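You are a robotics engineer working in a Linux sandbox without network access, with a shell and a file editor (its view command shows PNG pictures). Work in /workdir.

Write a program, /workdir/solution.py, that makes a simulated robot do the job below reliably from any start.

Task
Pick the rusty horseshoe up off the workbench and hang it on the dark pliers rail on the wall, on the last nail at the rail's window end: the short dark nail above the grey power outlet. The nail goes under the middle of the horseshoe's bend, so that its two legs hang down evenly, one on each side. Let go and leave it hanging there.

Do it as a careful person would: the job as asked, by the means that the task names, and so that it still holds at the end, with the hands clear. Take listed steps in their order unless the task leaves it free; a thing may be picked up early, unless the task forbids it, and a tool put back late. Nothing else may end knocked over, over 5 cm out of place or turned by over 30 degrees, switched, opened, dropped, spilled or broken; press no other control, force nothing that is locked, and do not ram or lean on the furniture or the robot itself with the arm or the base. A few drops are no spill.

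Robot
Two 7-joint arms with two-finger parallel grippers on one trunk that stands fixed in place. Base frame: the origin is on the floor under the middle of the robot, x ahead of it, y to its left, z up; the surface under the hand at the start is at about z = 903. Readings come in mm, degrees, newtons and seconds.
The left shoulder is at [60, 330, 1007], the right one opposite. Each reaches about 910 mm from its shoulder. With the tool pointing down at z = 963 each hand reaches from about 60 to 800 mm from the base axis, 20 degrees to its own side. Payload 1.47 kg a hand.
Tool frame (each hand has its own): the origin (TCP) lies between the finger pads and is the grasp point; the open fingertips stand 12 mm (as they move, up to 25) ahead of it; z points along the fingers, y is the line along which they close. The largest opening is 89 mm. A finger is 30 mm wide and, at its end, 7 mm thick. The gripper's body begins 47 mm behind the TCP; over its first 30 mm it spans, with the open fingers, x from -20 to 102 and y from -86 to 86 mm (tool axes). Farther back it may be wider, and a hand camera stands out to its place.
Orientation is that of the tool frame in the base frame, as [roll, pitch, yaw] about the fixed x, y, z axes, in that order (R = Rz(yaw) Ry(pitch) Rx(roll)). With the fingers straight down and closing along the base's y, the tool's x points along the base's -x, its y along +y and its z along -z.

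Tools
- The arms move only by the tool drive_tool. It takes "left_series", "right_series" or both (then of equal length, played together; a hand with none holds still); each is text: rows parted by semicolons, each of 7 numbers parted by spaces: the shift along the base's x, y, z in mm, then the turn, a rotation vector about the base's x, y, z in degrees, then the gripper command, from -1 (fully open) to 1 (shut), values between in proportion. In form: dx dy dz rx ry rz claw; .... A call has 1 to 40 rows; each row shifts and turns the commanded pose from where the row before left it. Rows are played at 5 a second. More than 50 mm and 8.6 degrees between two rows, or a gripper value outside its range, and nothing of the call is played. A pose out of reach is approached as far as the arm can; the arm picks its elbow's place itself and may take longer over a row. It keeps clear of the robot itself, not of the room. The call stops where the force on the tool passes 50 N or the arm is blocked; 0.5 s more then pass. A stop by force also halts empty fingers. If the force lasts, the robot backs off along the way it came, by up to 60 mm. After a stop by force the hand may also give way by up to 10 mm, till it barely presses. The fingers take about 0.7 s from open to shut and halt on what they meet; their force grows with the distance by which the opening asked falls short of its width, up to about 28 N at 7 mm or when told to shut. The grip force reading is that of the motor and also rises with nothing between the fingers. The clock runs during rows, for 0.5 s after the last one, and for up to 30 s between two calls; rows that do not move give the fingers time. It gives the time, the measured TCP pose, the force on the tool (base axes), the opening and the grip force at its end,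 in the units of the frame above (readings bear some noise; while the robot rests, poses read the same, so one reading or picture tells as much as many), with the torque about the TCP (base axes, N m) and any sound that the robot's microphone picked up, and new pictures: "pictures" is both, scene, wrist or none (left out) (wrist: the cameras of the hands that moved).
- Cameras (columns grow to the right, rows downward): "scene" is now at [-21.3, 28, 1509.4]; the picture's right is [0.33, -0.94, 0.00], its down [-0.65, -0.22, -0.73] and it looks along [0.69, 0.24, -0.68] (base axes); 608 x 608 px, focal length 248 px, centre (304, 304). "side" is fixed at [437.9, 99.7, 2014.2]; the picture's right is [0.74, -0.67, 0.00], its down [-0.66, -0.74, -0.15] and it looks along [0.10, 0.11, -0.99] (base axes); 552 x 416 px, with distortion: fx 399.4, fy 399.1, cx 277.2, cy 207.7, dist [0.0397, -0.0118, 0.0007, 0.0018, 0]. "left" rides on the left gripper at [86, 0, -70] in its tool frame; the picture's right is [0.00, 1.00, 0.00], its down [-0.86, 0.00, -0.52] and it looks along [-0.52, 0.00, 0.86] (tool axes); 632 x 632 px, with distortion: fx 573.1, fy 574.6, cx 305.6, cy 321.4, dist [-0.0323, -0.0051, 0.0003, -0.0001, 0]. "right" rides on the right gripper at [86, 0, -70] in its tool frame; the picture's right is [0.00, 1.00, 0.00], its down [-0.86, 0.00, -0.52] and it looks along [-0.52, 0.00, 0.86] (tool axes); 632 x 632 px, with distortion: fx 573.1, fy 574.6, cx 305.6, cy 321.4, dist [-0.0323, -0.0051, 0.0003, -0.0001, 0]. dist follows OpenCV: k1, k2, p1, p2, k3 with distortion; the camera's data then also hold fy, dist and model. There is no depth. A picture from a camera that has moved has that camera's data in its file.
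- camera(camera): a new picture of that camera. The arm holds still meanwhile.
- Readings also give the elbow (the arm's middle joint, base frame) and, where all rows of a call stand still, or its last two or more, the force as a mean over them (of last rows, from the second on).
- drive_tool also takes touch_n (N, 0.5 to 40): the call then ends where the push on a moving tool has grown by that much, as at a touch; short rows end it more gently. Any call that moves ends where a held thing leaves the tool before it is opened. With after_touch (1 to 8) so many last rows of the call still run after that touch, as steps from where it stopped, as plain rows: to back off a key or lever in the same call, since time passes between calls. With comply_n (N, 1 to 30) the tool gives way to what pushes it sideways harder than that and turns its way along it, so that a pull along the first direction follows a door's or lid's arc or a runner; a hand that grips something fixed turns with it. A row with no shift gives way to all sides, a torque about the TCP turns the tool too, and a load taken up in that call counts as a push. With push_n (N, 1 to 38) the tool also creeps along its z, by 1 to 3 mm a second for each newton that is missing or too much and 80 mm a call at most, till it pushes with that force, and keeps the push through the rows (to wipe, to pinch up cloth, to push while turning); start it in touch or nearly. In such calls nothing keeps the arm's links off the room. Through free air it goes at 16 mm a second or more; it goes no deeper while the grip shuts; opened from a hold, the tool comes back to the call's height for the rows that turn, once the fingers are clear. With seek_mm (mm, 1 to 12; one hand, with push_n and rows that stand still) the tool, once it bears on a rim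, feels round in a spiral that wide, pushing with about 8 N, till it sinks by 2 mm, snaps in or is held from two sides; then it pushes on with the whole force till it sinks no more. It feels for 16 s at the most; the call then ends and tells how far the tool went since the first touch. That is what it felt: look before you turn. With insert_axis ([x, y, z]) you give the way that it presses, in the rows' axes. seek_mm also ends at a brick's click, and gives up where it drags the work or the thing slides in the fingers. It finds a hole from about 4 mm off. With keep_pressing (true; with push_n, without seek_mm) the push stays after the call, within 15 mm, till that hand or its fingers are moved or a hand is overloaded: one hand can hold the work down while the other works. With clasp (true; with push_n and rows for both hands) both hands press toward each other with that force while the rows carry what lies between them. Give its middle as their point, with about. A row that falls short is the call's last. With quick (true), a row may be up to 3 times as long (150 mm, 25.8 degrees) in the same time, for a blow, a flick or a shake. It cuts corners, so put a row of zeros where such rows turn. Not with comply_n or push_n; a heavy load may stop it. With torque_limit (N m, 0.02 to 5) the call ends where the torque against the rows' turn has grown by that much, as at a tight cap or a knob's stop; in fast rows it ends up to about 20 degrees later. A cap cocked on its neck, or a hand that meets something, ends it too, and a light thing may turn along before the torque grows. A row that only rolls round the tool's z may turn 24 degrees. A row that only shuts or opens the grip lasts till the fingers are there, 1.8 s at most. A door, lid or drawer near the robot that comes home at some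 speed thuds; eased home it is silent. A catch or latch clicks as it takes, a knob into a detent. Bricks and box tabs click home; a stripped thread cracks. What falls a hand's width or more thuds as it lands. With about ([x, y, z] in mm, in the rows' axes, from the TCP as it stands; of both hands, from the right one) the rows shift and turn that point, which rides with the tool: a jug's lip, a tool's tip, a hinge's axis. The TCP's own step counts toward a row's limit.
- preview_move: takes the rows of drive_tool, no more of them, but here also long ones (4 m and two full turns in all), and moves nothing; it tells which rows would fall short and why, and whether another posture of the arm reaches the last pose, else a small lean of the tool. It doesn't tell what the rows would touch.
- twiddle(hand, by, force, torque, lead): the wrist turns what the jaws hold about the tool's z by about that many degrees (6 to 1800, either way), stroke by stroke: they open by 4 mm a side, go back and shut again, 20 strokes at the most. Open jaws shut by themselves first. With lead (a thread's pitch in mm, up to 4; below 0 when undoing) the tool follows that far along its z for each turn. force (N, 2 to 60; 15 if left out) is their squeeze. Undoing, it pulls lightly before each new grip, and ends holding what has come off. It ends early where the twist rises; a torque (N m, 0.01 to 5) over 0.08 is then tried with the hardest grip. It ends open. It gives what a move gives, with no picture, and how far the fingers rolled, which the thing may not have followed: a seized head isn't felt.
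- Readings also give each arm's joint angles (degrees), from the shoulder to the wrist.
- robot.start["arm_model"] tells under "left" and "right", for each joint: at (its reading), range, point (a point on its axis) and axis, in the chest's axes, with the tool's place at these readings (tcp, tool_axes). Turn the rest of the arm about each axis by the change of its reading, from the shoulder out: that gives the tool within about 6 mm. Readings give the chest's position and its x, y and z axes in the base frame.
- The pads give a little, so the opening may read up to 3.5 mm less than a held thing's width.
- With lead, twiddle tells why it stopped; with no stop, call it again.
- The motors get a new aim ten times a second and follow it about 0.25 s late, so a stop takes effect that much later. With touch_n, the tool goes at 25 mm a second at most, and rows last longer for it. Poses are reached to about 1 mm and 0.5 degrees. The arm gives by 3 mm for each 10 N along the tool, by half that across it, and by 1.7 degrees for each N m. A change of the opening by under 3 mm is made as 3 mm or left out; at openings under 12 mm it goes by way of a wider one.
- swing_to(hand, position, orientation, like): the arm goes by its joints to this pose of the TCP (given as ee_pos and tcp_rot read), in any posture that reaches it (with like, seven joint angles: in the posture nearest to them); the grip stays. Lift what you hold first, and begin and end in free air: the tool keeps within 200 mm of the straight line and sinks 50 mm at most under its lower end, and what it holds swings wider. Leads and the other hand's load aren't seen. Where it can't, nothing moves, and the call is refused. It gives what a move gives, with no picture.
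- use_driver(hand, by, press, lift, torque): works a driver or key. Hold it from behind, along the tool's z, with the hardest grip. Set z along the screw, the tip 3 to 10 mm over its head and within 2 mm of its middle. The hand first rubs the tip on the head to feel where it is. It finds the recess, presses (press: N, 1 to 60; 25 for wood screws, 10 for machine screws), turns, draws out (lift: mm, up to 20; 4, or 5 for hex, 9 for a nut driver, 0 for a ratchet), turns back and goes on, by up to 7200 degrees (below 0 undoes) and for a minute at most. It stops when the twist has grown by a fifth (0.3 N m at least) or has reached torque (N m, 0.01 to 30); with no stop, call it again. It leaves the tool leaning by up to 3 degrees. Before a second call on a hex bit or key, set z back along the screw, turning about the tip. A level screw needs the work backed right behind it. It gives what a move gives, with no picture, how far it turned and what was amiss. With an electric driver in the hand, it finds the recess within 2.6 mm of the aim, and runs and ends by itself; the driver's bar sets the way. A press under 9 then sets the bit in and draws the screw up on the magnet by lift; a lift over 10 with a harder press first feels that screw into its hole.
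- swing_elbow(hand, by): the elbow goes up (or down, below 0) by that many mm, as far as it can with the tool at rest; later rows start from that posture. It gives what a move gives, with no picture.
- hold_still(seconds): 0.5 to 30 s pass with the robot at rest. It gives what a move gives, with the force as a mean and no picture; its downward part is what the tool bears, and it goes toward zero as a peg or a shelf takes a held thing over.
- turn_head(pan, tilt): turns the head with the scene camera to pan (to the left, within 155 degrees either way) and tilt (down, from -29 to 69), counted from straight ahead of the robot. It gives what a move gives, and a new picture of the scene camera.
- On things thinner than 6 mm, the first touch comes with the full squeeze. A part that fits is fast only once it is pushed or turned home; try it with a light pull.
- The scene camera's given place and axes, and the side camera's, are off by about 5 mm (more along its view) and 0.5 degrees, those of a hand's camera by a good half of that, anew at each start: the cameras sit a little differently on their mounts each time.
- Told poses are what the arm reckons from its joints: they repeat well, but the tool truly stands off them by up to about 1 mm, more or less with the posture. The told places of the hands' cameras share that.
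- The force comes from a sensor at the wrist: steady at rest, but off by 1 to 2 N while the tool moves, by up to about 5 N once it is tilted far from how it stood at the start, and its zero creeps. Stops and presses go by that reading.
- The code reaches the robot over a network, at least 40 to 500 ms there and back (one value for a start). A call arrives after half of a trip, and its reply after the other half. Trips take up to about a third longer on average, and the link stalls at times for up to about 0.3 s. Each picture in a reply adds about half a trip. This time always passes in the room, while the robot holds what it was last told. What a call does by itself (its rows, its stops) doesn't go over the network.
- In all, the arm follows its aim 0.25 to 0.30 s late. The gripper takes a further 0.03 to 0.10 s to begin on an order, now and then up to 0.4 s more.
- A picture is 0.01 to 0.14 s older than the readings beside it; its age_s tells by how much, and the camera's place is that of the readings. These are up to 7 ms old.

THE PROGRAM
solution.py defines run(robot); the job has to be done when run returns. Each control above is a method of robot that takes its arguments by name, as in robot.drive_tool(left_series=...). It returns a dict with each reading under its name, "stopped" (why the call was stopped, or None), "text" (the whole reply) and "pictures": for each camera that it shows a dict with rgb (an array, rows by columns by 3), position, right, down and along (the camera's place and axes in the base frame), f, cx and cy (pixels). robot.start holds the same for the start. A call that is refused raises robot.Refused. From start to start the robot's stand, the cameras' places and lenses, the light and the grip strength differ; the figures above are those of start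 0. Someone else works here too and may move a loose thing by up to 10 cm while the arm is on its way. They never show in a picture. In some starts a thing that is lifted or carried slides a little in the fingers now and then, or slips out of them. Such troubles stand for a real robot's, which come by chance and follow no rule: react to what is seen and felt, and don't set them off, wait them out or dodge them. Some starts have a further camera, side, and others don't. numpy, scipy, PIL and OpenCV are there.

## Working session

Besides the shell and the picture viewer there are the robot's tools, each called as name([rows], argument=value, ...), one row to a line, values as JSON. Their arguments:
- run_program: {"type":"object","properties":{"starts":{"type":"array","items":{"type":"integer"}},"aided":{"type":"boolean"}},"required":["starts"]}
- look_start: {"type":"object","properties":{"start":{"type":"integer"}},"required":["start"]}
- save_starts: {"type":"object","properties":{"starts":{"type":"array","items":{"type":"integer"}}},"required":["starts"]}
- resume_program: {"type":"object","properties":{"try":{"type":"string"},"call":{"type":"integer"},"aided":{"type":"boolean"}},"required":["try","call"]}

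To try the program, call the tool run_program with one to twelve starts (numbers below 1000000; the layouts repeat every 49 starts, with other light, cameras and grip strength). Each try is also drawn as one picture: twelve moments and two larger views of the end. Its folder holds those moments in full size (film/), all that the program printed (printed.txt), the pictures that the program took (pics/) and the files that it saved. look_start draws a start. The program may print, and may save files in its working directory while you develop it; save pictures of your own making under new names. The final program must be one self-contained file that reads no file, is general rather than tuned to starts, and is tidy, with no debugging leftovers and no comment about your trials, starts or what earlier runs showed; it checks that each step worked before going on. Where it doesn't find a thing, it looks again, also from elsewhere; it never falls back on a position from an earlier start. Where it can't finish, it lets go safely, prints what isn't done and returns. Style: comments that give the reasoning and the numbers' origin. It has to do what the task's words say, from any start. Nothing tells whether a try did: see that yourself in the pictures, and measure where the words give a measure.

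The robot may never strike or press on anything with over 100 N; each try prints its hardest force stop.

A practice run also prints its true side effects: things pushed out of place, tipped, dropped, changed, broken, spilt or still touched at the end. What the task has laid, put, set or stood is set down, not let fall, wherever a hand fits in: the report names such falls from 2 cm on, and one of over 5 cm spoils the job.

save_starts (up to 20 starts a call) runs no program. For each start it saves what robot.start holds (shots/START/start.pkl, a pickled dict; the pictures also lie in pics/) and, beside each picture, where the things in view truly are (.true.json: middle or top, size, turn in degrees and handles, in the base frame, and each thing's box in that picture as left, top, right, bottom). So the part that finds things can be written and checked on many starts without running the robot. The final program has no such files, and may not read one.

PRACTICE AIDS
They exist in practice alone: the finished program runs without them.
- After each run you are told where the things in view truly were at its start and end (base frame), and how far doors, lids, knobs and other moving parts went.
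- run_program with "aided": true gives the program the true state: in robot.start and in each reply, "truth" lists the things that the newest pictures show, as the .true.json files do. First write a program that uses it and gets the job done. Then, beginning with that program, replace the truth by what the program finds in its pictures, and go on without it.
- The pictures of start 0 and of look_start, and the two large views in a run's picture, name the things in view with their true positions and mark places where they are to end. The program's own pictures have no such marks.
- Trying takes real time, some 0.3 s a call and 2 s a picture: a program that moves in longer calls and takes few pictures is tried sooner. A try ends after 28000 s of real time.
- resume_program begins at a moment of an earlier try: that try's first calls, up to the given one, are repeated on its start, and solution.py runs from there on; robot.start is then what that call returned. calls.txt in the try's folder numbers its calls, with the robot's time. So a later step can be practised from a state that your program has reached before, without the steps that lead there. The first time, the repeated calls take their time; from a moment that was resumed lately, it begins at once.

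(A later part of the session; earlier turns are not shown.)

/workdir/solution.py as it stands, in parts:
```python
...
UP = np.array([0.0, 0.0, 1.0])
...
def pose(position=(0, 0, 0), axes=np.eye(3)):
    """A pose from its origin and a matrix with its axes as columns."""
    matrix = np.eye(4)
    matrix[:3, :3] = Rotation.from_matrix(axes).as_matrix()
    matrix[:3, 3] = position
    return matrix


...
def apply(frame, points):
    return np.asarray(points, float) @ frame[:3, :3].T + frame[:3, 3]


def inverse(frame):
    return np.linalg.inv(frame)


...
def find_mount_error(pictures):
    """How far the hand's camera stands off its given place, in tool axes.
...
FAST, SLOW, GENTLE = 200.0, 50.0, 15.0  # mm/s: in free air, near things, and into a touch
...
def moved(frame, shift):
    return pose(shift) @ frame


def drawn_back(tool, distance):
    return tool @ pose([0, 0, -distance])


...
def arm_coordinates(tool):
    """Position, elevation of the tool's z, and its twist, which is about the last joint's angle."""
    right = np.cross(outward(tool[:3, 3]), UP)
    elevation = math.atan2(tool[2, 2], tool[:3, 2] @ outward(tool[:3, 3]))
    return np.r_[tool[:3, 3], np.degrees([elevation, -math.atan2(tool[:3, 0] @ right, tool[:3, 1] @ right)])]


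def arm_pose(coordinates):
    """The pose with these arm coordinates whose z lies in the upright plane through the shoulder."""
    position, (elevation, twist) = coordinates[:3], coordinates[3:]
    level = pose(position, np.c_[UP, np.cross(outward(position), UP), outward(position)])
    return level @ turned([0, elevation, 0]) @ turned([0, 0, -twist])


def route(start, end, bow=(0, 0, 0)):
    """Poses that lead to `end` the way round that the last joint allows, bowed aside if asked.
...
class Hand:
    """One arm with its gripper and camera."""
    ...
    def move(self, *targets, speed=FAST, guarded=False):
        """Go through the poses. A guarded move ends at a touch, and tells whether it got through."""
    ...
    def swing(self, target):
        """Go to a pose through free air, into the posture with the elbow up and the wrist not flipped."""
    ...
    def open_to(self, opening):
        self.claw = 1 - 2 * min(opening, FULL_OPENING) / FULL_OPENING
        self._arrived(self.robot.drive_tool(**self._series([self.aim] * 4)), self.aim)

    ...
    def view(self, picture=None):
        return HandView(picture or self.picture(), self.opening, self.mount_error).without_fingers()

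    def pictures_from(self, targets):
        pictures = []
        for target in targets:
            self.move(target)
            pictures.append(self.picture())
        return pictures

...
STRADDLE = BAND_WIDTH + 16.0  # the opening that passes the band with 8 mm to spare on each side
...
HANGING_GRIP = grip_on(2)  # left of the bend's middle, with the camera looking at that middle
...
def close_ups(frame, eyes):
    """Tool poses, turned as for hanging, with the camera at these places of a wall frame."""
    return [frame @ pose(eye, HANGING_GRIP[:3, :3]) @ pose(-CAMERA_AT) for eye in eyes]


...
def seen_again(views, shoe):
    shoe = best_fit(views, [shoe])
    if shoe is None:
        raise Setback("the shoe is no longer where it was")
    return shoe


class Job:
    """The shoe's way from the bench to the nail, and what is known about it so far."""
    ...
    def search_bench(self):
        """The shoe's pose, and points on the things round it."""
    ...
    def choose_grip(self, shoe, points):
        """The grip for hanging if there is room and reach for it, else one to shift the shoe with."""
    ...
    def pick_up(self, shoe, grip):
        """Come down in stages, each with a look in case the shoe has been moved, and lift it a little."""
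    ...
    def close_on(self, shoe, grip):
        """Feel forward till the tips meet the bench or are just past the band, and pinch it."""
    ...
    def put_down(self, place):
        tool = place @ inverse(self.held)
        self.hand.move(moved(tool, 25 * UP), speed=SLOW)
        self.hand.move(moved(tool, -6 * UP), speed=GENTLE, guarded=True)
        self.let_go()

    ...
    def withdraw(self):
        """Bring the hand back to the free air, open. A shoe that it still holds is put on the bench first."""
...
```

View /workdir/runs/013_start2/film.png

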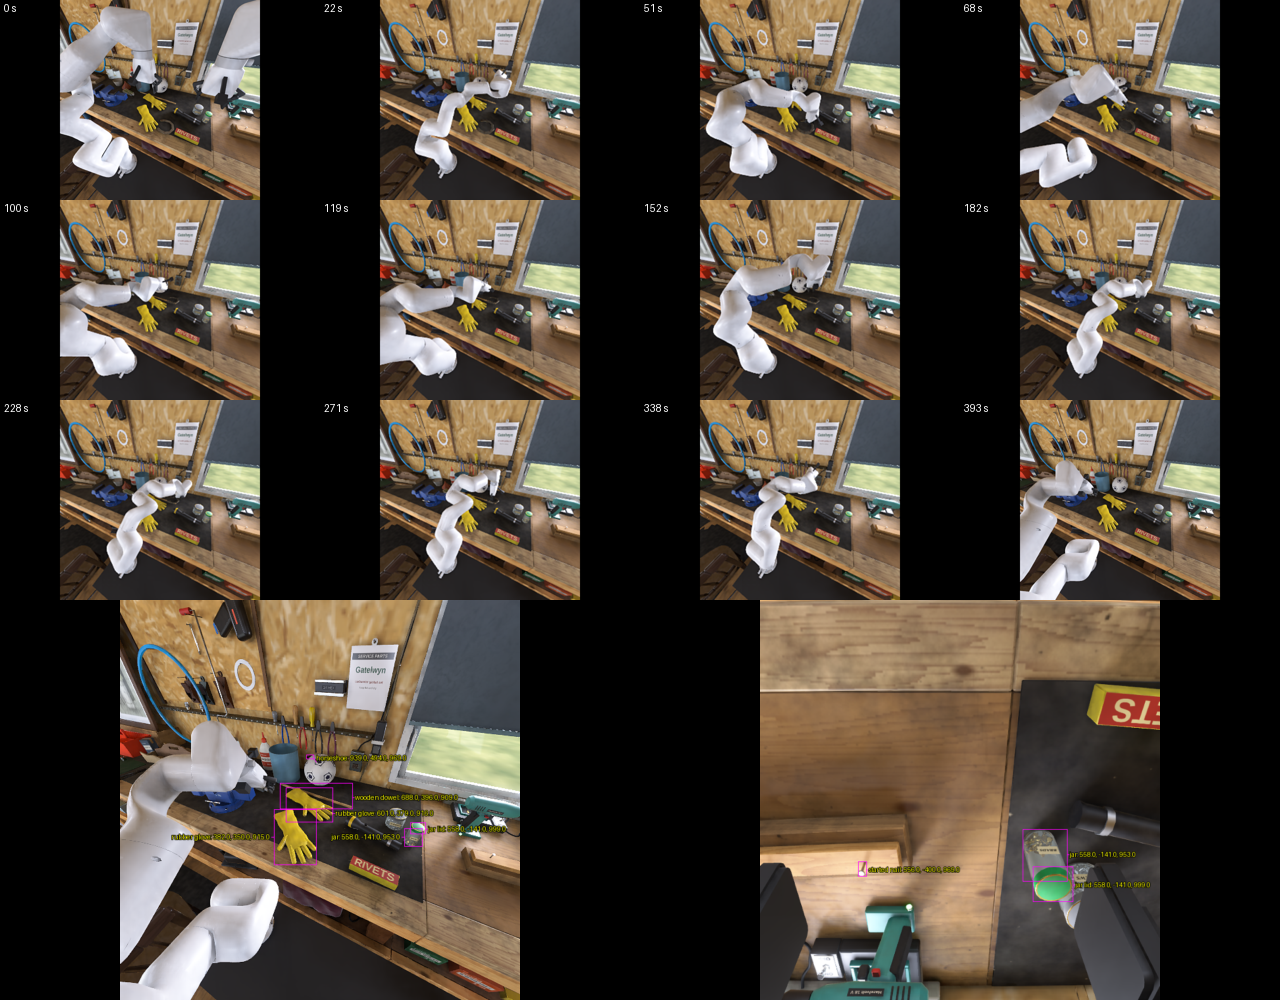

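```bash
cd /workdir && cat > dev/endure.py <<'E'

def thing(r,name):
    return next((t for t in r['truth'] if t['name']==name),None)
def true_nail(robot):
    t=thing(robot.start,'pincers nail')['top']
    return pose([872.3,t[1],1214.5],np.array([[0,-1,0],[0,0,1],[-1,0,0.]]).T)
def run(robot):
    np.set_printoptions(precision=1,suppress=True,linewidth=200)
    idle = Hand(robot, "right"); idle.move(pose([300, -280, idle.pose[2, 3]], idle.pose[:3, :3]))
    hand=Hand(robot,'left'); nail=true_nail(robot)
    places=close_ups(nail,[(20,60,300),(57,95,290),(97,60,280)]); hand.swing(places[0]); hand.mount_error=find_mount_error(hand.pictures_from(places))
    job=Job(hand,nail)
    def tell(tag):
        r=robot.camera(camera='left'); h=thing(r,'horseshoe'); r2=None
        print(tag,r.get('time_s'),hand.opening,None if h is None else (apply(inverse(hand.pose),h['centre']),h['tilt']))
    for mode in ('flat','flat','up','up'):
        try:
            job.withdraw()
            shoe,points=job.search_bench(); grip=job.choose_grip(shoe,points)
            if grip is not HANGING_GRIP: print('other grip'); job.pick_up(shoe,grip); continue
            job.among_things=True
            hand.move(*route(hand.aim,drawn_back(shoe@grip,110))); far=hand.view(); shoe=seen_again([far],shoe); hand.open_to(STRADDLE)
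            hand.move(drawn_back(shoe@grip,40)); shoe=seen_again([far,hand.view()],shoe); job.close_on(shoe,grip); job.lay_at=shoe
            tell(mode+' shut')
            hand.move(moved(hand.aim,40*UP),speed=SLOW); tell('lift')
            if mode=='up':
                c=arm_coordinates(hand.aim); c[2]=1190; c[3]=5; c[4]=-60; c[0]=max(c[0],480)
                hand.move(*route(hand.aim,arm_pose(c)),speed=150); tell('upright')
            for k in range(3):
                robot.hold_still(seconds=2); tell('  still')
            for k in range(8):
                hand.move(moved(hand.aim,np.array([70,0,0])*(-1)**k),speed=100); tell('  leg')
            if mode=='flat': job.put_down(shoe)
        except Setback as e: print('SETBACK',e)
E
cat src/p*.py dev/endure.py > solution.py
```

```text
(no output)
```

run_program(starts=[0,1,2,4], aided=true)

```text
start 0: the program ran to its end; ended at 192 s after 129 calls; force stops 0; side effects: none; picture: runs/014_start0/film.png
truly, at the start (base frame, mm): horseshoe middle [365.0, 199.0, 907.0], turned -90.0 degrees; pincers nail top [884.0, 250.0, 1215.0], turned -90.0 degrees; jar lid middle [558.0, -91.0, 999.0], turned -90.0 degrees; rivet box middle [344.0, 33.0, 922.0], turned -94.0 degrees; flashlight button middle [534.0, 106.0, 953.0], slid to -0.0 (shut 0.0, open 3.0); jar middle [558.0, -91.0, 953.0], turned -90.0 degrees; jar lid middle [638.0, -16.0, 974.0], turned -90.0 degrees; flashlight middle [526.0, 72.0, 927.0], turned -104.0 degrees; rubber glove middle [382.0, 400.0, 915.0]; jar middle [638.0, -16.0, 940.0], turned -90.0 degrees
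truly, at the end (base frame, mm): horseshoe middle [444.0, 227.0, 907.0], turned 31.0 degrees; pincers nail top [884.0, 250.0, 1215.0], turned -90.0 degrees; rubber glove middle [382.0, 400.0, 915.0]; flashlight middle [526.0, 72.0, 927.0], turned -104.0 degrees; rubber glove middle [602.0, 429.0, 916.0]; rivet box middle [344.0, 33.0, 922.0], turned -94.0 degrees; wooden dowel middle [688.0, 446.0, 909.0], turned -94.0 degrees; jar lid middle [638.0, -16.0, 974.0], turned -90.0 degrees; jar middle [638.0, -16.0, 940.0], turned -90.0 degrees; jar middle [558.0, -91.0, 953.0], turned -90.0 degrees; jar lid middle [558.0, -91.0, 999.0], turned -90.0 degrees; started nail middle [556.0, -350.0, 969.0], slid to 0.0 (shut 0.0, open 22.0); soccer ball middle [825.0, 461.0, 1001.0], turned -70.0 degrees; sander dust bag middle [314.0, 288.0, 564.0]
truly, parts that move: flashlight button slides from 0 (shut) to 3 (open) mm: -0 at the start, -0 to -0 on the way, -0 at the end; purple pliers jaw turns from 0 (shut) to 28 (open) degrees: 0 at the start, 0 to 0 on the way, 0 at the end; third grey pliers jaw turns from 0 (shut) to 28 (open) degrees: 0 at the start, 0 to 0 on the way, 0 at the end; started nail slides from 0 (shut) to 22 (open) mm: 0 at the start, 0 to 0 on the way, 0 at the end
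flat shut None 20.0 (array([ 0.7, 53.1, 21.6]), 0)
SETBACK stopped in row 6 (left hand): the held thing left the tool; the commanded pose is now the measured one
flat shut None 20.8 (array([ 1.4, 52.7, 21.5]), 0)
lift None 20.8 (array([ 1.7, 53.3, 21.7]), 0)
  still None 20.8 (array([ 1.7, 53.3, 21.7]), 0)
  still None 20.8 (array([ 1.7, 53.3, 21.7]), 0)
  still None 20.8 (array([ 1.7, 53.3, 21.7]), 0)
  leg None 20.0 (array([-3.2, 52.1, 38.3]), 21)
  leg None 20.0 (array([-3.3, 52.7, 38.5]), 20)
  leg None 20.0 (array([-3.3, 51.8, 39. ]), 20)
  leg None 20.0 (array([-3. , 51.7, 38.5]), 20)
  leg None 20.0 (array([-2.5, 52.3, 38.2]), 20)
  leg None 20.0 (array([-3.3, 52.2, 39. ]), 20)
  leg None 20.0 (array([-3.1, 52.1, 38.4]), 20)
  leg None 20.0 (array([-2. , 52.4, 38.1]), 20)
up shut None 20.8 (array([ 0.8, 53.2, 21. ]), 0)
lift None 20.8 (array([ 1.2, 53.2, 21.3]), 0)
upright None 20.0 (array([ 1.8, 52.4, 26.6]), 95)
  still None 20.0 (array([ 1.5, 52.3, 27.5]), 95)
  still None 20.0 (array([ 1.5, 52.3, 27.5]), 95)
  still None 20.0 (array([ 1.5, 52.3, 27.5]), 95)
  leg None 20.0 (array([ 1.3, 53.1, 26.6]), 95)
  leg None 20.0 (array([ 1.5, 53. , 26.7]), 95)
  leg None 20.0 (array([ 1.9, 53.7, 27.8]), 95)
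  leg None 20.0 (array([ 1.1, 52.3, 27.5]), 95)
  leg None 20.0 (array([ 2. , 53.3, 27.2]), 95)
  leg None 20.0 (array([ 1. , 53.4, 25.4]), 93)
  leg None 20.0 (array([ 2.2, 53.1, 25. ]), 93)
  leg None 20.0 (array([ 1.5, 52.8, 25.7]), 93)
SETBACK stopped in row 9 (left hand): the held thing left the tool; the commanded pose is now the measured one

start 1: the program ran to its end; ended at 321 s after 205 calls; force stops 0; side effects: horseshoe is still touched; picture: runs/014_start1/film.png
truly, at the start (base frame, mm): horseshoe middle [365.0, 98.0, 907.0], turned -90.0 degrees; pincers nail top [884.0, 150.0, 1215.0], turned -90.0 degrees; rivet box middle [344.0, -67.0, 922.0], turned -94.0 degrees; jar lid middle [558.0, -191.0, 999.0], turned -90.0 degrees; flashlight button middle [534.0, 5.0, 953.0], slid to -0.0 (shut 0.0, open 3.0); flashlight middle [526.0, -28.0, 927.0], turned -104.0 degrees; jar middle [558.0, -191.0, 953.0], turned -90.0 degrees
truly, at the end (base frame, mm): horseshoe middle [493.0, 113.0, 1147.0], turned -123.0 degrees; pincers nail top [884.0, 150.0, 1215.0], turned -90.0 degrees; flashlight button middle [534.0, 5.0, 953.0], slid to -0.0 (shut 0.0, open 3.0); flashlight middle [526.0, -28.0, 927.0], turned -104.0 degrees; rubber glove middle [382.0, 300.0, 915.0]; rubber glove middle [602.0, 329.0, 916.0]; rivet box middle [344.0, -67.0, 922.0], turned -94.0 degrees; jar lid middle [638.0, -116.0, 974.0], turned -90.0 degrees; jar lid middle [558.0, -191.0, 999.0], turned -90.0 degrees; wooden dowel middle [688.0, 346.0, 909.0], turned -94.0 degrees; jar middle [638.0, -116.0, 940.0], turned -90.0 degrees; jar middle [558.0, -191.0, 953.0], turned -90.0 degrees; combination pliers middle [890.0, 307.0, 1175.0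], turned 77.0 degrees; work lamp middle [912.0, 65.0, 1209.0], turned -90.0 degrees; started nail middle [556.0, -450.0, 969.0], slid to 0.0 (shut 0.0, open 22.0); soccer ball middle [825.0, 361.0, 1001.0], turned -70.0 degrees
truly, parts that move: flashlight button slides from 0 (shut) to 3 (open) mm: -0 at the start, -0 to -0 on the way, -0 at the end; purple pliers jaw turns from 0 (shut) to 28 (open) degrees: 0 at the start, 0 to 0 on the way, 0 at the end; third grey pliers jaw turns from 0 (shut) to 28 (open) degrees: 0 at the start, 0 to 0 on the way, 0 at the end; started nail slides from 0 (shut) to 22 (open) mm: 0 at the start, 0 to 0 on the way, 0 at the end
 still None 20.0 (array([ 1.7, 53.5, 21.7]), 0)
  still None 20.0 (array([ 1.7, 53.5, 21.7]), 0)
  still None 20.0 (array([ 1.7, 53.5, 21.7]), 0)
  leg None 20.0 (array([ 2.6, 53.3, 21.4]), 0)
  leg None 20.0 (array([ 2.2, 52.9, 22. ]), 0)
  leg None 20.0 (array([ 2.9, 52.9, 20.8]), 0)
  leg None 20.0 (array([ 2.1, 52.8, 22.3]), 0)
  leg None 20.0 (array([ 2. , 52.7, 21.3]), 0)
  leg None 20.0 (array([ 2.3, 53. , 21.3]), 0)
  leg None 20.0 (array([ 2.6, 53.3, 21.9]), 0)
  leg None 20.0 (array([ 1.9, 53.6, 21.4]), 0)
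flat shut None 20.0 (array([ 2.5, 53. , 21.3]), 0)
lift None 20.0 (array([ 1.9, 53.1, 20.9]), 0)
  still None 20.0 (array([ 1.9, 53.1, 20.9]), 0)
  still None 20.0 (array([ 1.9, 53.1, 20.9]), 0)
  still None 20.0 (array([ 1.9, 53.1, 20.9]), 0)
  leg None 20.0 (array([ 2.3, 53.7, 21.7]), 0)
  leg None 20.0 (array([ 1.8, 53.2, 21.3]), 0)
  leg None 20.0 (array([ 2.2, 53.4, 20.8]), 0)
  leg None 20.0 (array([ 1.7, 53.3, 21.4]), 0)
  leg None 20.0 (array([ 2.1, 53.5, 21. ]), 0)
  leg None 20.0 (array([ 1.8, 53.5, 21.1]), 0)
  leg None 20.0 (array([ 3.3, 52.7, 21. ]), 0)
  leg None 20.0 (array([ 1.8, 53.6, 21.2]), 0)
up shut None 20.0 (array([ 1.9, 52.7, 21.7]), 0)
lift None 20.0 (array([ 2.2, 52.6, 21.8]), 0)
upright None 20.0 (array([ 1.4, 51.9, 21.8]), 95)
  still None 20.0 (array([ 1.6, 53.2, 22.2]), 96)
  still None 20.0 (array([ 1.6, 53.2, 22.2]), 96)
  still None 20.0 (array([ 1.6, 53.2, 22.2]), 96)
  leg None 20.0 (array([ 2.1, 53.3, 21.5]), 96)
  leg None 20.0 (array([ 1.3, 53.1, 22.1]), 96)
  leg None 20.0 (array([ 1.7, 53.3, 21.8]), 96)
  leg None 20.0 (array([ 1.9, 53.1, 21.8]), 96)
  leg None 20.0 (array([ 2.3, 53.5, 21.4]), 96)
  leg None 20.0 (array([ 1.9, 52.7, 22. ]), 96)
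  leg None 20.0 (array([ 1.9, 53.4, 21.1]), 96)
  leg None 20.0 (array([ 2.1, 52.6, 21.8]), 96)
up shut None 20.3 (array([ 1.7, 53.2, 21.5]), 0)
lift None 20.3 (array([ 0.6, 52.9, 21.8]), 0)
upright None 20.3 (array([ 1.3, 53.2, 21.5]), 95)
  still None 20.3 (array([ 1.3, 53.2, 21.5]), 95)
  still None 20.3 (array([ 1.3, 53.2, 21.5]), 95)
  still None 20.3 (array([ 1.3, 53.2, 21.5]), 95)
  leg None 20.3 (array([ 1.3, 53.5, 22. ]), 95)
  leg None 20.3 (array([ 1.2, 52.9, 22.4]), 95)
  leg None 20.3 (array([ 1.1, 53.5, 22. ]), 95)
  leg None 20.3 (array([ 1.4, 52.7, 22.5]), 95)
  leg None 20.3 (array([ 1.5, 53.3, 22.3]), 95)
  leg None 20.3 (array([ 1.1, 52.7, 22.4]), 95)
  leg None 20.3 (array([ 2. , 52.8, 22.4]), 95)
  leg None 20.3 (array([ 1.1, 52.8, 22.2]), 95)

start 2: the program ran to its end; ended at 289 s after 179 calls; force stops 0; side effects: horseshoe is still touched; picture: runs/014_start2/film.png
truly, at the start (base frame, mm): horseshoe middle [365.0, 148.0, 907.0], turned -90.0 degrees; pincers nail top [884.0, 200.0, 1215.0], turned -90.0 degrees; rivet box middle [344.0, -17.0, 922.0], turned -94.0 degrees; jar lid middle [558.0, -141.0, 999.0], turned -90.0 degrees; rubber glove middle [382.0, 350.0, 915.0]; flashlight button middle [534.0, 55.0, 953.0], slid to -0.0 (shut 0.0, open 3.0); flashlight middle [526.0, 22.0, 927.0], turned -104.0 degrees; jar middle [558.0, -141.0, 953.0], turned -90.0 degrees; jar lid middle [638.0, -66.0, 974.0], turned -90.0 degrees
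truly, at the end (base frame, mm): horseshoe middle [493.0, 166.0, 1147.0], turned -116.0 degrees; pincers nail top [884.0, 200.0, 1215.0], turned -90.0 degrees; flashlight button middle [534.0, 55.0, 953.0], slid to -0.0 (shut 0.0, open 3.0); flashlight middle [526.0, 22.0, 927.0], turned -104.0 degrees; rubber glove middle [382.0, 350.0, 915.0]; rubber glove middle [602.0, 379.0, 916.0]; rivet box middle [344.0, -17.0, 922.0], turned -94.0 degrees; jar lid middle [638.0, -66.0, 974.0], turned -90.0 degrees; jar lid middle [558.0, -141.0, 999.0], turned -90.0 degrees; wooden dowel middle [688.0, 396.0, 909.0], turned -94.0 degrees; jar middle [638.0, -66.0, 940.0], turned -90.0 degrees; started nail middle [556.0, -400.0, 969.0], slid to 0.0 (shut 0.0, open 22.0); jar middle [558.0, -141.0, 953.0], turned -90.0 degrees; combination pliers middle [890.0, 357.0, 1175.0], turned 77.0 degrees; work lamp middle [912.0, 115.0, 1209.0], turned -90.0 degrees; purple pliers jaw middle [890.0, 377.0, 1170.0], turned to 0.0 degrees (shut 0.0, open 28.0)
truly, parts that move: flashlight button slides from 0 (shut) to 3 (open) mm: -0 at the start, -0 to -0 on the way, -0 at the end; purple pliers jaw turns from 0 (shut) to 28 (open) degrees: 0 at the start, 0 to 0 on the way, 0 at the end; third grey pliers jaw turns from 0 (shut) to 28 (open) degrees: 0 at the start, 0 to 0 on the way, 0 at the end; started nail slides from 0 (shut) to 22 (open) mm: 0 at the start, 0 to 0 on the way, 0 at the end
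flat shut None 19.9 (array([ 1.7, 52.5, 21.3]), 0)
lift None 19.9 (array([ 1.8, 52.8, 21.5]), 0)
  still None 19.9 (array([ 1.8, 52.8, 21.5]), 0)
  still None 19.9 (array([ 1.8, 52.8, 21.5]), 0)
  still None 19.9 (array([ 1.8, 52.8, 21.5]), 0)
  leg None 19.9 (array([ 2. , 52.7, 21.2]), 0)
  leg None 19.9 (array([ 2.2, 52.6, 22.1]), 0)
  leg None 19.9 (array([ 2.1, 52.7, 21.1]), 0)
  leg None 19.9 (array([ 2.1, 52.7, 21.4]), 0)
  leg None 19.9 (array([ 1.9, 52.8, 21.5]), 0)
  leg None 19.9 (array([ 2.2, 52.9, 24.2]), 3)
  leg None 19.9 (array([ 2. , 52.9, 24.7]), 3)
  leg None 19.9 (array([ 1.9, 52.7, 24. ]), 3)
flat shut None 19.9 (array([ 2.6, 52.9, 21.3]), 0)
SETBACK stopped in row 6 (left hand): the held thing left the tool; the commanded pose is now the measured one
up shut None 19.9 (array([ 2. , 52.5, 21.2]), 0)
lift None 19.9 (array([ 1.7, 52.4, 21.4]), 0)
upright None 19.9 (array([ 2.1, 52.1, 20.5]), 95)
  still None 19.9 (array([ 2.1, 52.1, 20.5]), 95)
  still None 19.9 (array([ 2.1, 52.1, 20.5]), 95)
  still None 19.9 (array([ 2.1, 52.1, 20.5]), 95)
  leg None 19.9 (array([ 2. , 52.7, 21.7]), 95)
  leg None 19.9 (array([ 1.5, 51.9, 21.6]), 95)
  leg None 19.9 (array([ 2.1, 52.9, 21.8]), 95)
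  leg None 19.9 (array([ 2. , 52.3, 22. ]), 95)
  leg None 19.9 (array([ 1.7, 52.9, 16.2]), 95)
  leg None 19.7 (array([ 2.4, 52.4, 10.3]), 95)
  leg None 19.7 (array([ 2.5, 53.2, 10.2]), 95)
  leg None 19.7 (array([ 2.3, 52.4, 10.7]), 95)
up shut None 20.4 (array([ 2. , 53.5, 21.6]), 0)
lift None 20.4 (array([ 1.9, 53.1, 22.4]), 1)
upright None 20.4 (array([ 1.9, 52.5, 22.1]), 96)
  still None 20.4 (array([ 1.9, 52.5, 22.1]), 96)
  still None 20.4 (array([ 1.9, 52.5, 22.1]), 96)
  still None 20.4 (array([ 1.9, 52.5, 22.1]), 96)
  leg None 20.4 (array([ 2.1, 52.7, 22.6]), 96)
  leg None 20.4 (array([ 1.5, 52.5, 22.5]), 96)
  leg None 20.4 (array([ 2. , 52.8, 22.3]), 96)
  leg None 20.4 (array([ 1.7, 52.7, 22.2]), 96)
  leg None 20.4 (array([ 2.1, 52.8, 22.6]), 96)
  leg None 19.9 (array([ 2.2, 52.5, 18.5]), 95)
  leg None 19.9 (array([ 2.4, 52.9, 18.5]), 95)
  leg None 19.9 (array([ 2.5, 52.4, 18.5]), 95)

start 4: the program ran to its end; ended at 153 s after 115 calls; force stops 0; side effects: none; picture: runs/014_start4/film.png
truly, at the start (base frame, mm): horseshoe middle [365.0, 98.0, 907.0], turned -90.0 degrees; pincers nail top [884.0, 150.0, 1215.0], turned -90.0 degrees; rivet box middle [344.0, -67.0, 922.0], turned -94.0 degrees; rubber glove middle [382.0, 300.0, 915.0]; jar lid middle [558.0, -191.0, 999.0], turned -90.0 degrees; flashlight button middle [534.0, 5.0, 953.0], slid to -0.0 (shut 0.0, open 3.0); flashlight middle [526.0, -28.0, 927.0], turned -104.0 degrees; jar middle [558.0, -191.0, 953.0], turned -90.0 degrees
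truly, at the end (base frame, mm): horseshoe middle [470.0, 102.0, 907.0], turned 2.0 degrees; pincers nail top [884.0, 150.0, 1215.0], turned -90.0 degrees; flashlight button middle [550.0, 1.0, 953.0], slid to -0.0 (shut 0.0, open 3.0); rubber glove middle [382.0, 300.0, 915.0]; flashlight middle [534.0, -30.0, 928.0], turned -106.0 degrees; rivet box middle [344.0, -67.0, 922.0], turned -94.0 degrees; rubber glove middle [602.0, 329.0, 916.0]; jar lid middle [638.0, -116.0, 974.0], turned -90.0 degrees; wooden dowel middle [688.0, 346.0, 909.0], turned -94.0 degrees; jar middle [638.0, -116.0, 940.0], turned -90.0 degrees; jar lid middle [558.0, -191.0, 999.0], turned -90.0 degrees; jar middle [558.0, -191.0, 953.0], turned -90.0 degrees; started nail middle [556.0, -450.0, 969.0], slid to 0.0 (shut 0.0, open 22.0); soccer ball middle [825.0, 361.0, 1001.0], turned -70.0 degrees
truly, parts that move: flashlight button slides from 0 (shut) to 3 (open) mm: -0 at the start, -0 to -0 on the way, -0 at the end; purple pliers jaw turns from 0 (shut) to 28 (open) degrees: 0 at the start, 0 to 0 on the way, 0 at the end; third grey pliers jaw turns from 0 (shut) to 28 (open) degrees: 0 at the start, 0 to 0 on the way, 0 at the end; started nail slides from 0 (shut) to 22 (open) mm: 0 at the start, 0 to 0 on the way, 0 at the end
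flat shut None 20.0 (array([ 2.2, 53.1, 21.9]), 0)
lift None 20.0 (array([ 1.5, 52.7, 22. ]), 0)
  still None 20.0 (array([ 1.5, 52.7, 22. ]), 0)
  still None 20.0 (array([ 1.5, 52.7, 22. ]), 0)
  still None 20.0 (array([ 1.5, 52.7, 22. ]), 0)
SETBACK stopped in row 6 (left hand): the held thing left the tool; the commanded pose is now the measured one
other grip
up shut None 20.0 (array([ 1.8, 53.7, 21.9]), 0)
lift None 20.0 (array([ 1.7, 53.3, 21.4]), 0)
SETBACK stopped in row 4 (left hand): the held thing left the tool; the commanded pose is now the measured one
up shut None 20.5 (array([ 1.3, 53.4, 21.3]), 0)
lift None 20.5 (array([ 1.5, 52.9, 21.1]), 0)
SETBACK stopped in row 12 (left hand): the held thing left the tool; the commanded pose is now the measured one
```

```bash
cd /workdir; ls; wc -l src/*.py; cat src/p1_head.py src/p2_nail.py
```

```text
dev
pics
runs
shots
solution.py
src
start0
  225 src/p1_head.py
   95 src/p2_nail.py
  123 src/p3_shoe.py
   27 src/p4_room.py
  136 src/p5_hand.py
  365 src/p6_job.py
  971 total
"""Hang the rusty horseshoe on the last nail at the window end of the pliers rail.

The left hand does the job, guided by its own camera:
  1. It finds the rail by its row of bolts, the end with the outlet under it, and the last nail.
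  2. It finds the shoe by its outline and pinches the band one piece away from the middle of the
     bend, which leaves that middle free for the nail and in the camera's view.
  3. In front of the nail it measures how the shoe now sits in the fingers, passes it over the
     nail's head, lowers it till the nail bears it, lets go and checks how it hangs.
A shoe that is moved, slips out or hangs askew is looked for and taken again.

Units are mm, degrees and newtons. A pose is a 4 x 4 matrix in the base frame, unless its name
says otherwise.
"""
import itertools
import math
from collections import namedtuple

import cv2
import numpy as np
from scipy import ndimage, spatial
from scipy.spatial.transform import Rotation

UP = np.array([0.0, 0.0, 1.0])
BENCH_Z = 903.0  # as given for the robot's stand; the fingertips find the true height by touch
SHOULDER = np.array([60.0, 330.0, 1007.0])  # of the left arm, as given

# The gripper, in its tool frame, from the robot's description.
FULL_OPENING = 88.8
CAMERA_AT = np.array([86.0, 0.0, -70.0])
CAMERA_AXES = np.array([[0.0, 1.0, 0.0], [-0.856, 0.0, -0.517], [-0.517, 0.0, 0.856]])
# The two edges of an open pad that its camera sees best, as their ends on the pad's face.
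PAD_EDGES = np.array([[[-11.0, 0, 11.0], [10.0, 0, 11.0]], [[-15.0, 0, 7.0], [-15.0, 0, -10.0]]])
FINGERTIP = 25.5  # how far the tips stand ahead of the TCP when the fingers are nearly shut

# The shoe, measured in close-up pictures. Its own frame has x across, y toward the bend and z
# out of the face that the hand comes from. The band is eight straight pieces with chamfered edges.
HALF_BAND = np.array([[0.0, 55.0], [37.5, 39.0], [55.6, 7.8], [53.9, -32.0], [41.2, -59.5]])
BAND = np.c_[np.r_[HALF_BAND[:0:-1] * [-1, 1], HALF_BAND], np.zeros(9)]  # middle line, leg to leg
BAND_WIDTH, THICKNESS, CHAMFER = 20.0, 8.0, 2.0
SHOE_RADIUS = 70.0
SEAT = np.array([0.0, 42.0, 0.0])  # axis of a 4 mm shank that lies in the bend's inner corner

# The nail, measured likewise.
HEAD_RADIUS = 4.0


class Setback(Exception):
    """A step didn't work, but the job can go on after a new look."""


class GiveUp(Exception):
    """The job can't be finished."""


# ---------------------------------------------------------------------------------------------
# Geometry

def unit(vectors):
    vectors = np.asarray(vectors, float)
    return vectors / np.linalg.norm(vectors, axis=-1, keepdims=True)


def pose(position=(0, 0, 0), axes=np.eye(3)):
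    """A pose from its origin and a matrix with its axes as columns."""
    matrix = np.eye(4)
    matrix[:3, :3] = Rotation.from_matrix(axes).as_matrix()
    matrix[:3, 3] = position
    return matrix


def turned(rotation_vector):
    return pose(axes=Rotation.from_rotvec(rotation_vector, degrees=True).as_matrix())


def apply(frame, points):
    return np.asarray(points, float) @ frame[:3, :3].T + frame[:3, 3]


def inverse(frame):
    return np.linalg.inv(frame)


def step_between(start, end):
    """The shift and the rotation vector, in base axes, that lead from one pose to another."""
    turn = Rotation.from_matrix(end[:3, :3] @ start[:3, :3].T).as_rotvec(degrees=True)
    return np.r_[end[:3, 3] - start[:3, 3], turn]


def stepped(start, step):
    return pose(start[:3, 3] + step[:3], turned(step[3:])[:3, :3] @ start[:3, :3])


def apart(first, second):
    """How far two poses are apart: (mm, degrees)."""
    step = step_between(first, second)
    return np.linalg.norm(step[:3]), np.linalg.norm(step[3:])


def aimed_camera(eye, target, picture_down):
    """The tool pose that puts the hand's camera at `eye`, looking at `target`."""
    along = unit(np.subtract(target, eye))
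    right = unit(np.cross(picture_down, along))
    axes = np.c_[right, np.cross(along, right), along] @ CAMERA_AXES
    return pose(eye, axes) @ pose(-CAMERA_AT)


def plane_grid(frame, xs, ys, z=0.0):
    """Points of a plane in `frame`, as a picture with a column for each x and a row for each y."""
    x, y = np.meshgrid(xs, ys)
    return apply(frame, np.dstack([x, y, np.full(x.shape, z)]))


# ---------------------------------------------------------------------------------------------
# Pictures

class View:
    """A picture with its camera. Colours are logarithms, so contrasts don't depend on the light."""

    def __init__(self, picture):
        self.eye = np.array(picture["position"], float)
        self.axes = np.array([picture["right"], picture["down"], picture["along"]], float)
        self.focal = np.array([picture["f"], picture.get("fy", picture["f"])], float)
        self.centre = np.array([picture["cx"], picture["cy"]], float)
        self.distortion = np.array(picture.get("dist", [0] * 5), float)
        rgb = cv2.GaussianBlur(np.asarray(picture["rgb"], np.float32), (0, 0), 0.8)
        self.colour = np.log(rgb + 12.0)  # the offset keeps the grain of dark parts down

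    def project(self, points):
        local = (points - self.eye) @ self.axes.T
        # Points behind the camera or far off its axis must not fold back into the picture.
        x, y = np.moveaxis(local[..., :2] / np.maximum(local[..., 2:], 1e-3), -1, 0).clip(-1.6, 1.6)
        k1, k2, p1, p2, k3 = self.distortion
        r2 = x * x + y * y
        radial = 1 + r2 * (k1 + r2 * (k2 + r2 * k3))
        bent = np.stack([x * radial + 2 * p1 * x * y + p2 * (r2 + 2 * x * x),
                         y * radial + 2 * p2 * x * y + p1 * (r2 + 2 * y * y)], -1)
        return bent * self.focal + self.centre

    def rays(self, pixels):
        ideal = ((np.asarray(pixels, float) - self.centre) / self.focal).reshape(-1, 1, 2)
        ideal = cv2.undistortPoints(ideal, np.eye(3), self.distortion).reshape(-1, 2)
        return unit(np.c_[ideal, np.ones(len(ideal))] @ self.axes)

    def sample(self, points):
        """Colours seen at a two-dimensional array of points; NaN where the picture doesn't tell."""
        pixels = self.project(points).astype(np.float32)
        return cv2.remap(self.colour, pixels, None, cv2.INTER_LINEAR, borderValue=(np.nan,) * 3)


class HandView(View):
    """A picture of a hand's camera, put right by the error of its mount (tool axes)."""

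    def __init__(self, picture, opening, mount_error):
        super().__init__(picture)
        self.opening = opening
        self.tool = pose(self.eye, self.axes.T @ CAMERA_AXES) @ pose(-CAMERA_AT)
        self.eye += self.tool[:3, :3] @ mount_error

    def without_fingers(self):
        """Mark the pixels that the hand's own fingers cover as unknown."""
        tip = fingertip(self.opening)
        hidden = np.zeros(self.colour.shape[:2], np.uint8)
        # Each finger is a thin end on a thick knuckle; 1 mm is added all round.
        for side, (thick, end) in itertools.product((-1, 1), ((9, tip + 1), (30, tip - 22))):
            across = side * (self.opening / 2 + np.array([-1, thick]))
            corners = apply(self.tool, list(itertools.product((-16, 16), across, (-35, end))))
            cv2.fillConvexPoly(hidden, cv2.convexHull(self.project(corners).astype(np.int32)), 1)
        self.colour[hidden > 0] = np.nan
        return self


def fingertip(opening):
    """How far the tips stand ahead of the TCP: the fingers swing on links, so they draw back as they open."""
    return FINGERTIP - (FINGERTIP - 12.0) * (opening / FULL_OPENING) ** 3


def find_mount_error(pictures):
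    """How far the hand's camera stands off its given place, in tool axes.

    Each wide open pad shows two inner edges, along its end and along its far side. They stay put
    while the background changes from picture to picture, and their places on the tool are known.
    """
    error = np.zeros(3)
    offsets = np.arange(-14, 14, 0.1)
    for reach in (9.0, 1.2):  # first over all that a mount may be off, then finely
        views = [HandView(picture, FULL_OPENING, error) for picture in pictures]
        trials = np.mgrid[(slice(-reach, reach, 61j),) * 3].reshape(3, -1).T
        score = 0
        for side, (start, end) in itertools.product((-1, 1), PAD_EDGES):
            edge = np.linspace(start, end, 12) + [0, side * FULL_OPENING / 2, 0]
            across = unit(np.cross(edge[-1] - edge[0], edge[0] - CAMERA_AT - error))
            lines = edge[:, None] + offsets[:, None] * across
            colour = np.array([view.sample(apply(view.tool, lines)) for view in views])
            change = np.linalg.norm(ndimage.gaussian_filter1d(colour, 3, axis=2, order=1), axis=3)
            strength = np.nan_to_num(change / (change + 0.03)).mean((0, 1))
            score += np.interp(-trials @ across, offsets, strength)
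        error = error + trials[score.argmax()]
    return error


def brightness(colour):
    return colour.mean(-1)


def warmth(colour):
    """Red against blue: high for wood, rust and the rail, near zero for anything grey."""
    return colour[..., 0] - colour[..., 2]


def peaks(score, threshold, spacing):
    """Indices of the local maxima over a threshold, the highest first."""
    found = np.argwhere((score == ndimage.maximum_filter(score, spacing)) & (score > threshold))
    return found[np.argsort(-score[tuple(found.T)])]


def ring(count):
    angles = np.arange(count) * 2 * np.pi / count
    return np.c_[np.cos(angles), np.sin(angles)]


def shifted(image, columns, rows):
    """The picture whose each pixel shows what lies that far on from it."""
    shift = np.float32([[1, 0, -columns], [0, 1, -rows]])
    return cv2.warpAffine(image, shift, image.shape[1::-1], borderMode=cv2.BORDER_REPLICATE)


# ---------------------------------------------------------------------------------------------
# Seeing the rail and the nail. A wall frame has x to the right, y up and z out of the wall.

def bright_spots(view):
    """Pixels of small bright spots with dark all round, as the bolts on the rail are."""
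    grey = brightness(view.colour)
    # From 300 to 500 mm away an 8 mm bolt spans 9 to 15 px; a ring of 9 px radius is on the rail.
    circle = cv2.circle(np.zeros((19, 19), np.uint8), (9, 9), 9, 1)
    around = cv2.dilate(np.nan_to_num(grey, nan=9.0), circle)
    contrast = np.nan_to_num(cv2.GaussianBlur(grey, (0, 0), 1.5) - around).clip(0)
    contrast[around > np.nanmedian(grey)] = 0
    return np.reshape([np.add(ndimage.center_of_mass(contrast[row - 6:row + 7, column - 6:column + 7]),
                              [row - 6, column - 6])[::-1]
                       for row, column in peaks(contrast[9:-9, 9:-9], 0.15, 19) + 9], (-1, 2))


def find_bolts(views):
    """Bright spots that all the views see at one place in the room."""
    spots = [bright_spots(view) for view in views]
    if not all(len(found) for found in spots):
        return np.empty((0, 3))
    rays = [view.rays(found) for view, found in zip(views, spots)]
    bolts = []
    for first, second in itertools.product(rays[0], rays[1]):
        (depth, _), miss = np.linalg.lstsq(np.c_[first, -second], views[1].eye - views[0].eye)[:2]
        point = views[0].eye + depth * first
        if 150 < depth < 900 and miss.sum() < 2.0 ** 2 and all(
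                np.linalg.norm(found - view.project(point), axis=1).min() < 3
                for view, found in zip(views[2:], spots[2:])):
            bolts.append(point)
    return np.reshape(bolts, (-1, 3))


def rail_ends(bolts):
    """Wall frames at the two end bolts of the longest level row, each with its way off the rail."""
    row = []
    for first, second in itertools.combinations(bolts, 2):
        way = (second - first) * [1, 1, 0]
        if np.linalg.norm(way) > 60:
            on_line = bolts[np.linalg.norm(np.cross(bolts - first, unit(way)), axis=1) < 5]
            row = max(row, on_line, key=len)
    if len(row) < 4:
        return []
    middle = row.mean(0)
    right = unit(np.linalg.svd(row - middle)[2][0] * [1, 1, 0])
    right *= -np.sign(np.cross(right, UP) @ middle)  # the wall's z has to face the robot
    along = (row - middle) @ right
    return [(pose(middle + right * (way * (way * along).max()), np.c_[right, UP, np.cross(right, UP)]), way)
            for way in (1, -1)]


def outlet_under(views, wall):
    """The x in `wall` of a dark grey box on the wood under its origin, or None."""
    xs, ys = np.arange(-130, 131, 2.0), np.arange(-240, -59, 2.0)
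    for view in views:
        colour = view.sample(plane_grid(wall, xs, ys, -20.0))  # its front: a little behind the rail's
        known = ~np.isnan(colour[..., 0])
        if known.mean() < 0.5:
            continue
        grey = ((warmth(colour) < 0.6 * np.percentile(warmth(colour)[known], 70))
                & (brightness(colour) < np.percentile(brightness(colour)[known], 70) - 0.3))
        # A 50 x 70 mm window fits the outlet, but neither a cable nor a handle of the pliers.
        filled = cv2.blur(grey.astype(np.float32), (25, 35), borderType=cv2.BORDER_CONSTANT)
        if filled.max() > 0.8:
            return xs[np.nonzero(filled > filled.max() - 0.05)[1]].mean()
    return None


def head_contrast(views, wall, xs, ys, z):
    """For each view, how much each place of a plane looks like a dark grey disc of a nail's size."""
    spacing = xs[1] - xs[0]
    scores = []
    for view in views:
        colour = view.sample(plane_grid(wall, xs, ys, z))
        tone = warmth(colour) + 0.5 * brightness(colour)  # the head is greyer and darker than wood
        tone = cv2.GaussianBlur(tone, (0, 0), 0.4 / spacing)
        rim = [shifted(tone, *(way * (HEAD_RADIUS + 0.7))) - shifted(tone, *(way * (HEAD_RADIUS - 0.7)))
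               for way in ring(16) / spacing]
        scores.append(np.nan_to_num(np.tanh(np.array(rim) / 0.6)).mean(0))
    return np.array(scores)


def find_nail_heads(views, wall):
    """Nail heads in front of the rail near the origin of `wall`, as points in that frame."""
    def best_places(xs, ys, zs, spacing):
        score = np.array([head_contrast(views, wall, xs, ys, z) for z in zs])
        score = (score.mean(1) + score.min(1)) / 2  # only at its true depth do all views agree
        return [np.array([xs[i], ys[j], zs[k]]) for k, j, i in peaks(score, 0.2, spacing)]

    rough = best_places(np.arange(-90, 90, 0.5), np.arange(-14, 14, 0.5), np.arange(10, 40, 1.0), 41)
    fine = np.arange(-7, 7, 0.2)
    return [head for x, y, z in rough
            for head in best_places(x + fine, y + fine, z + np.arange(-1.5, 1.6, 0.25), 99)[:1]]
```

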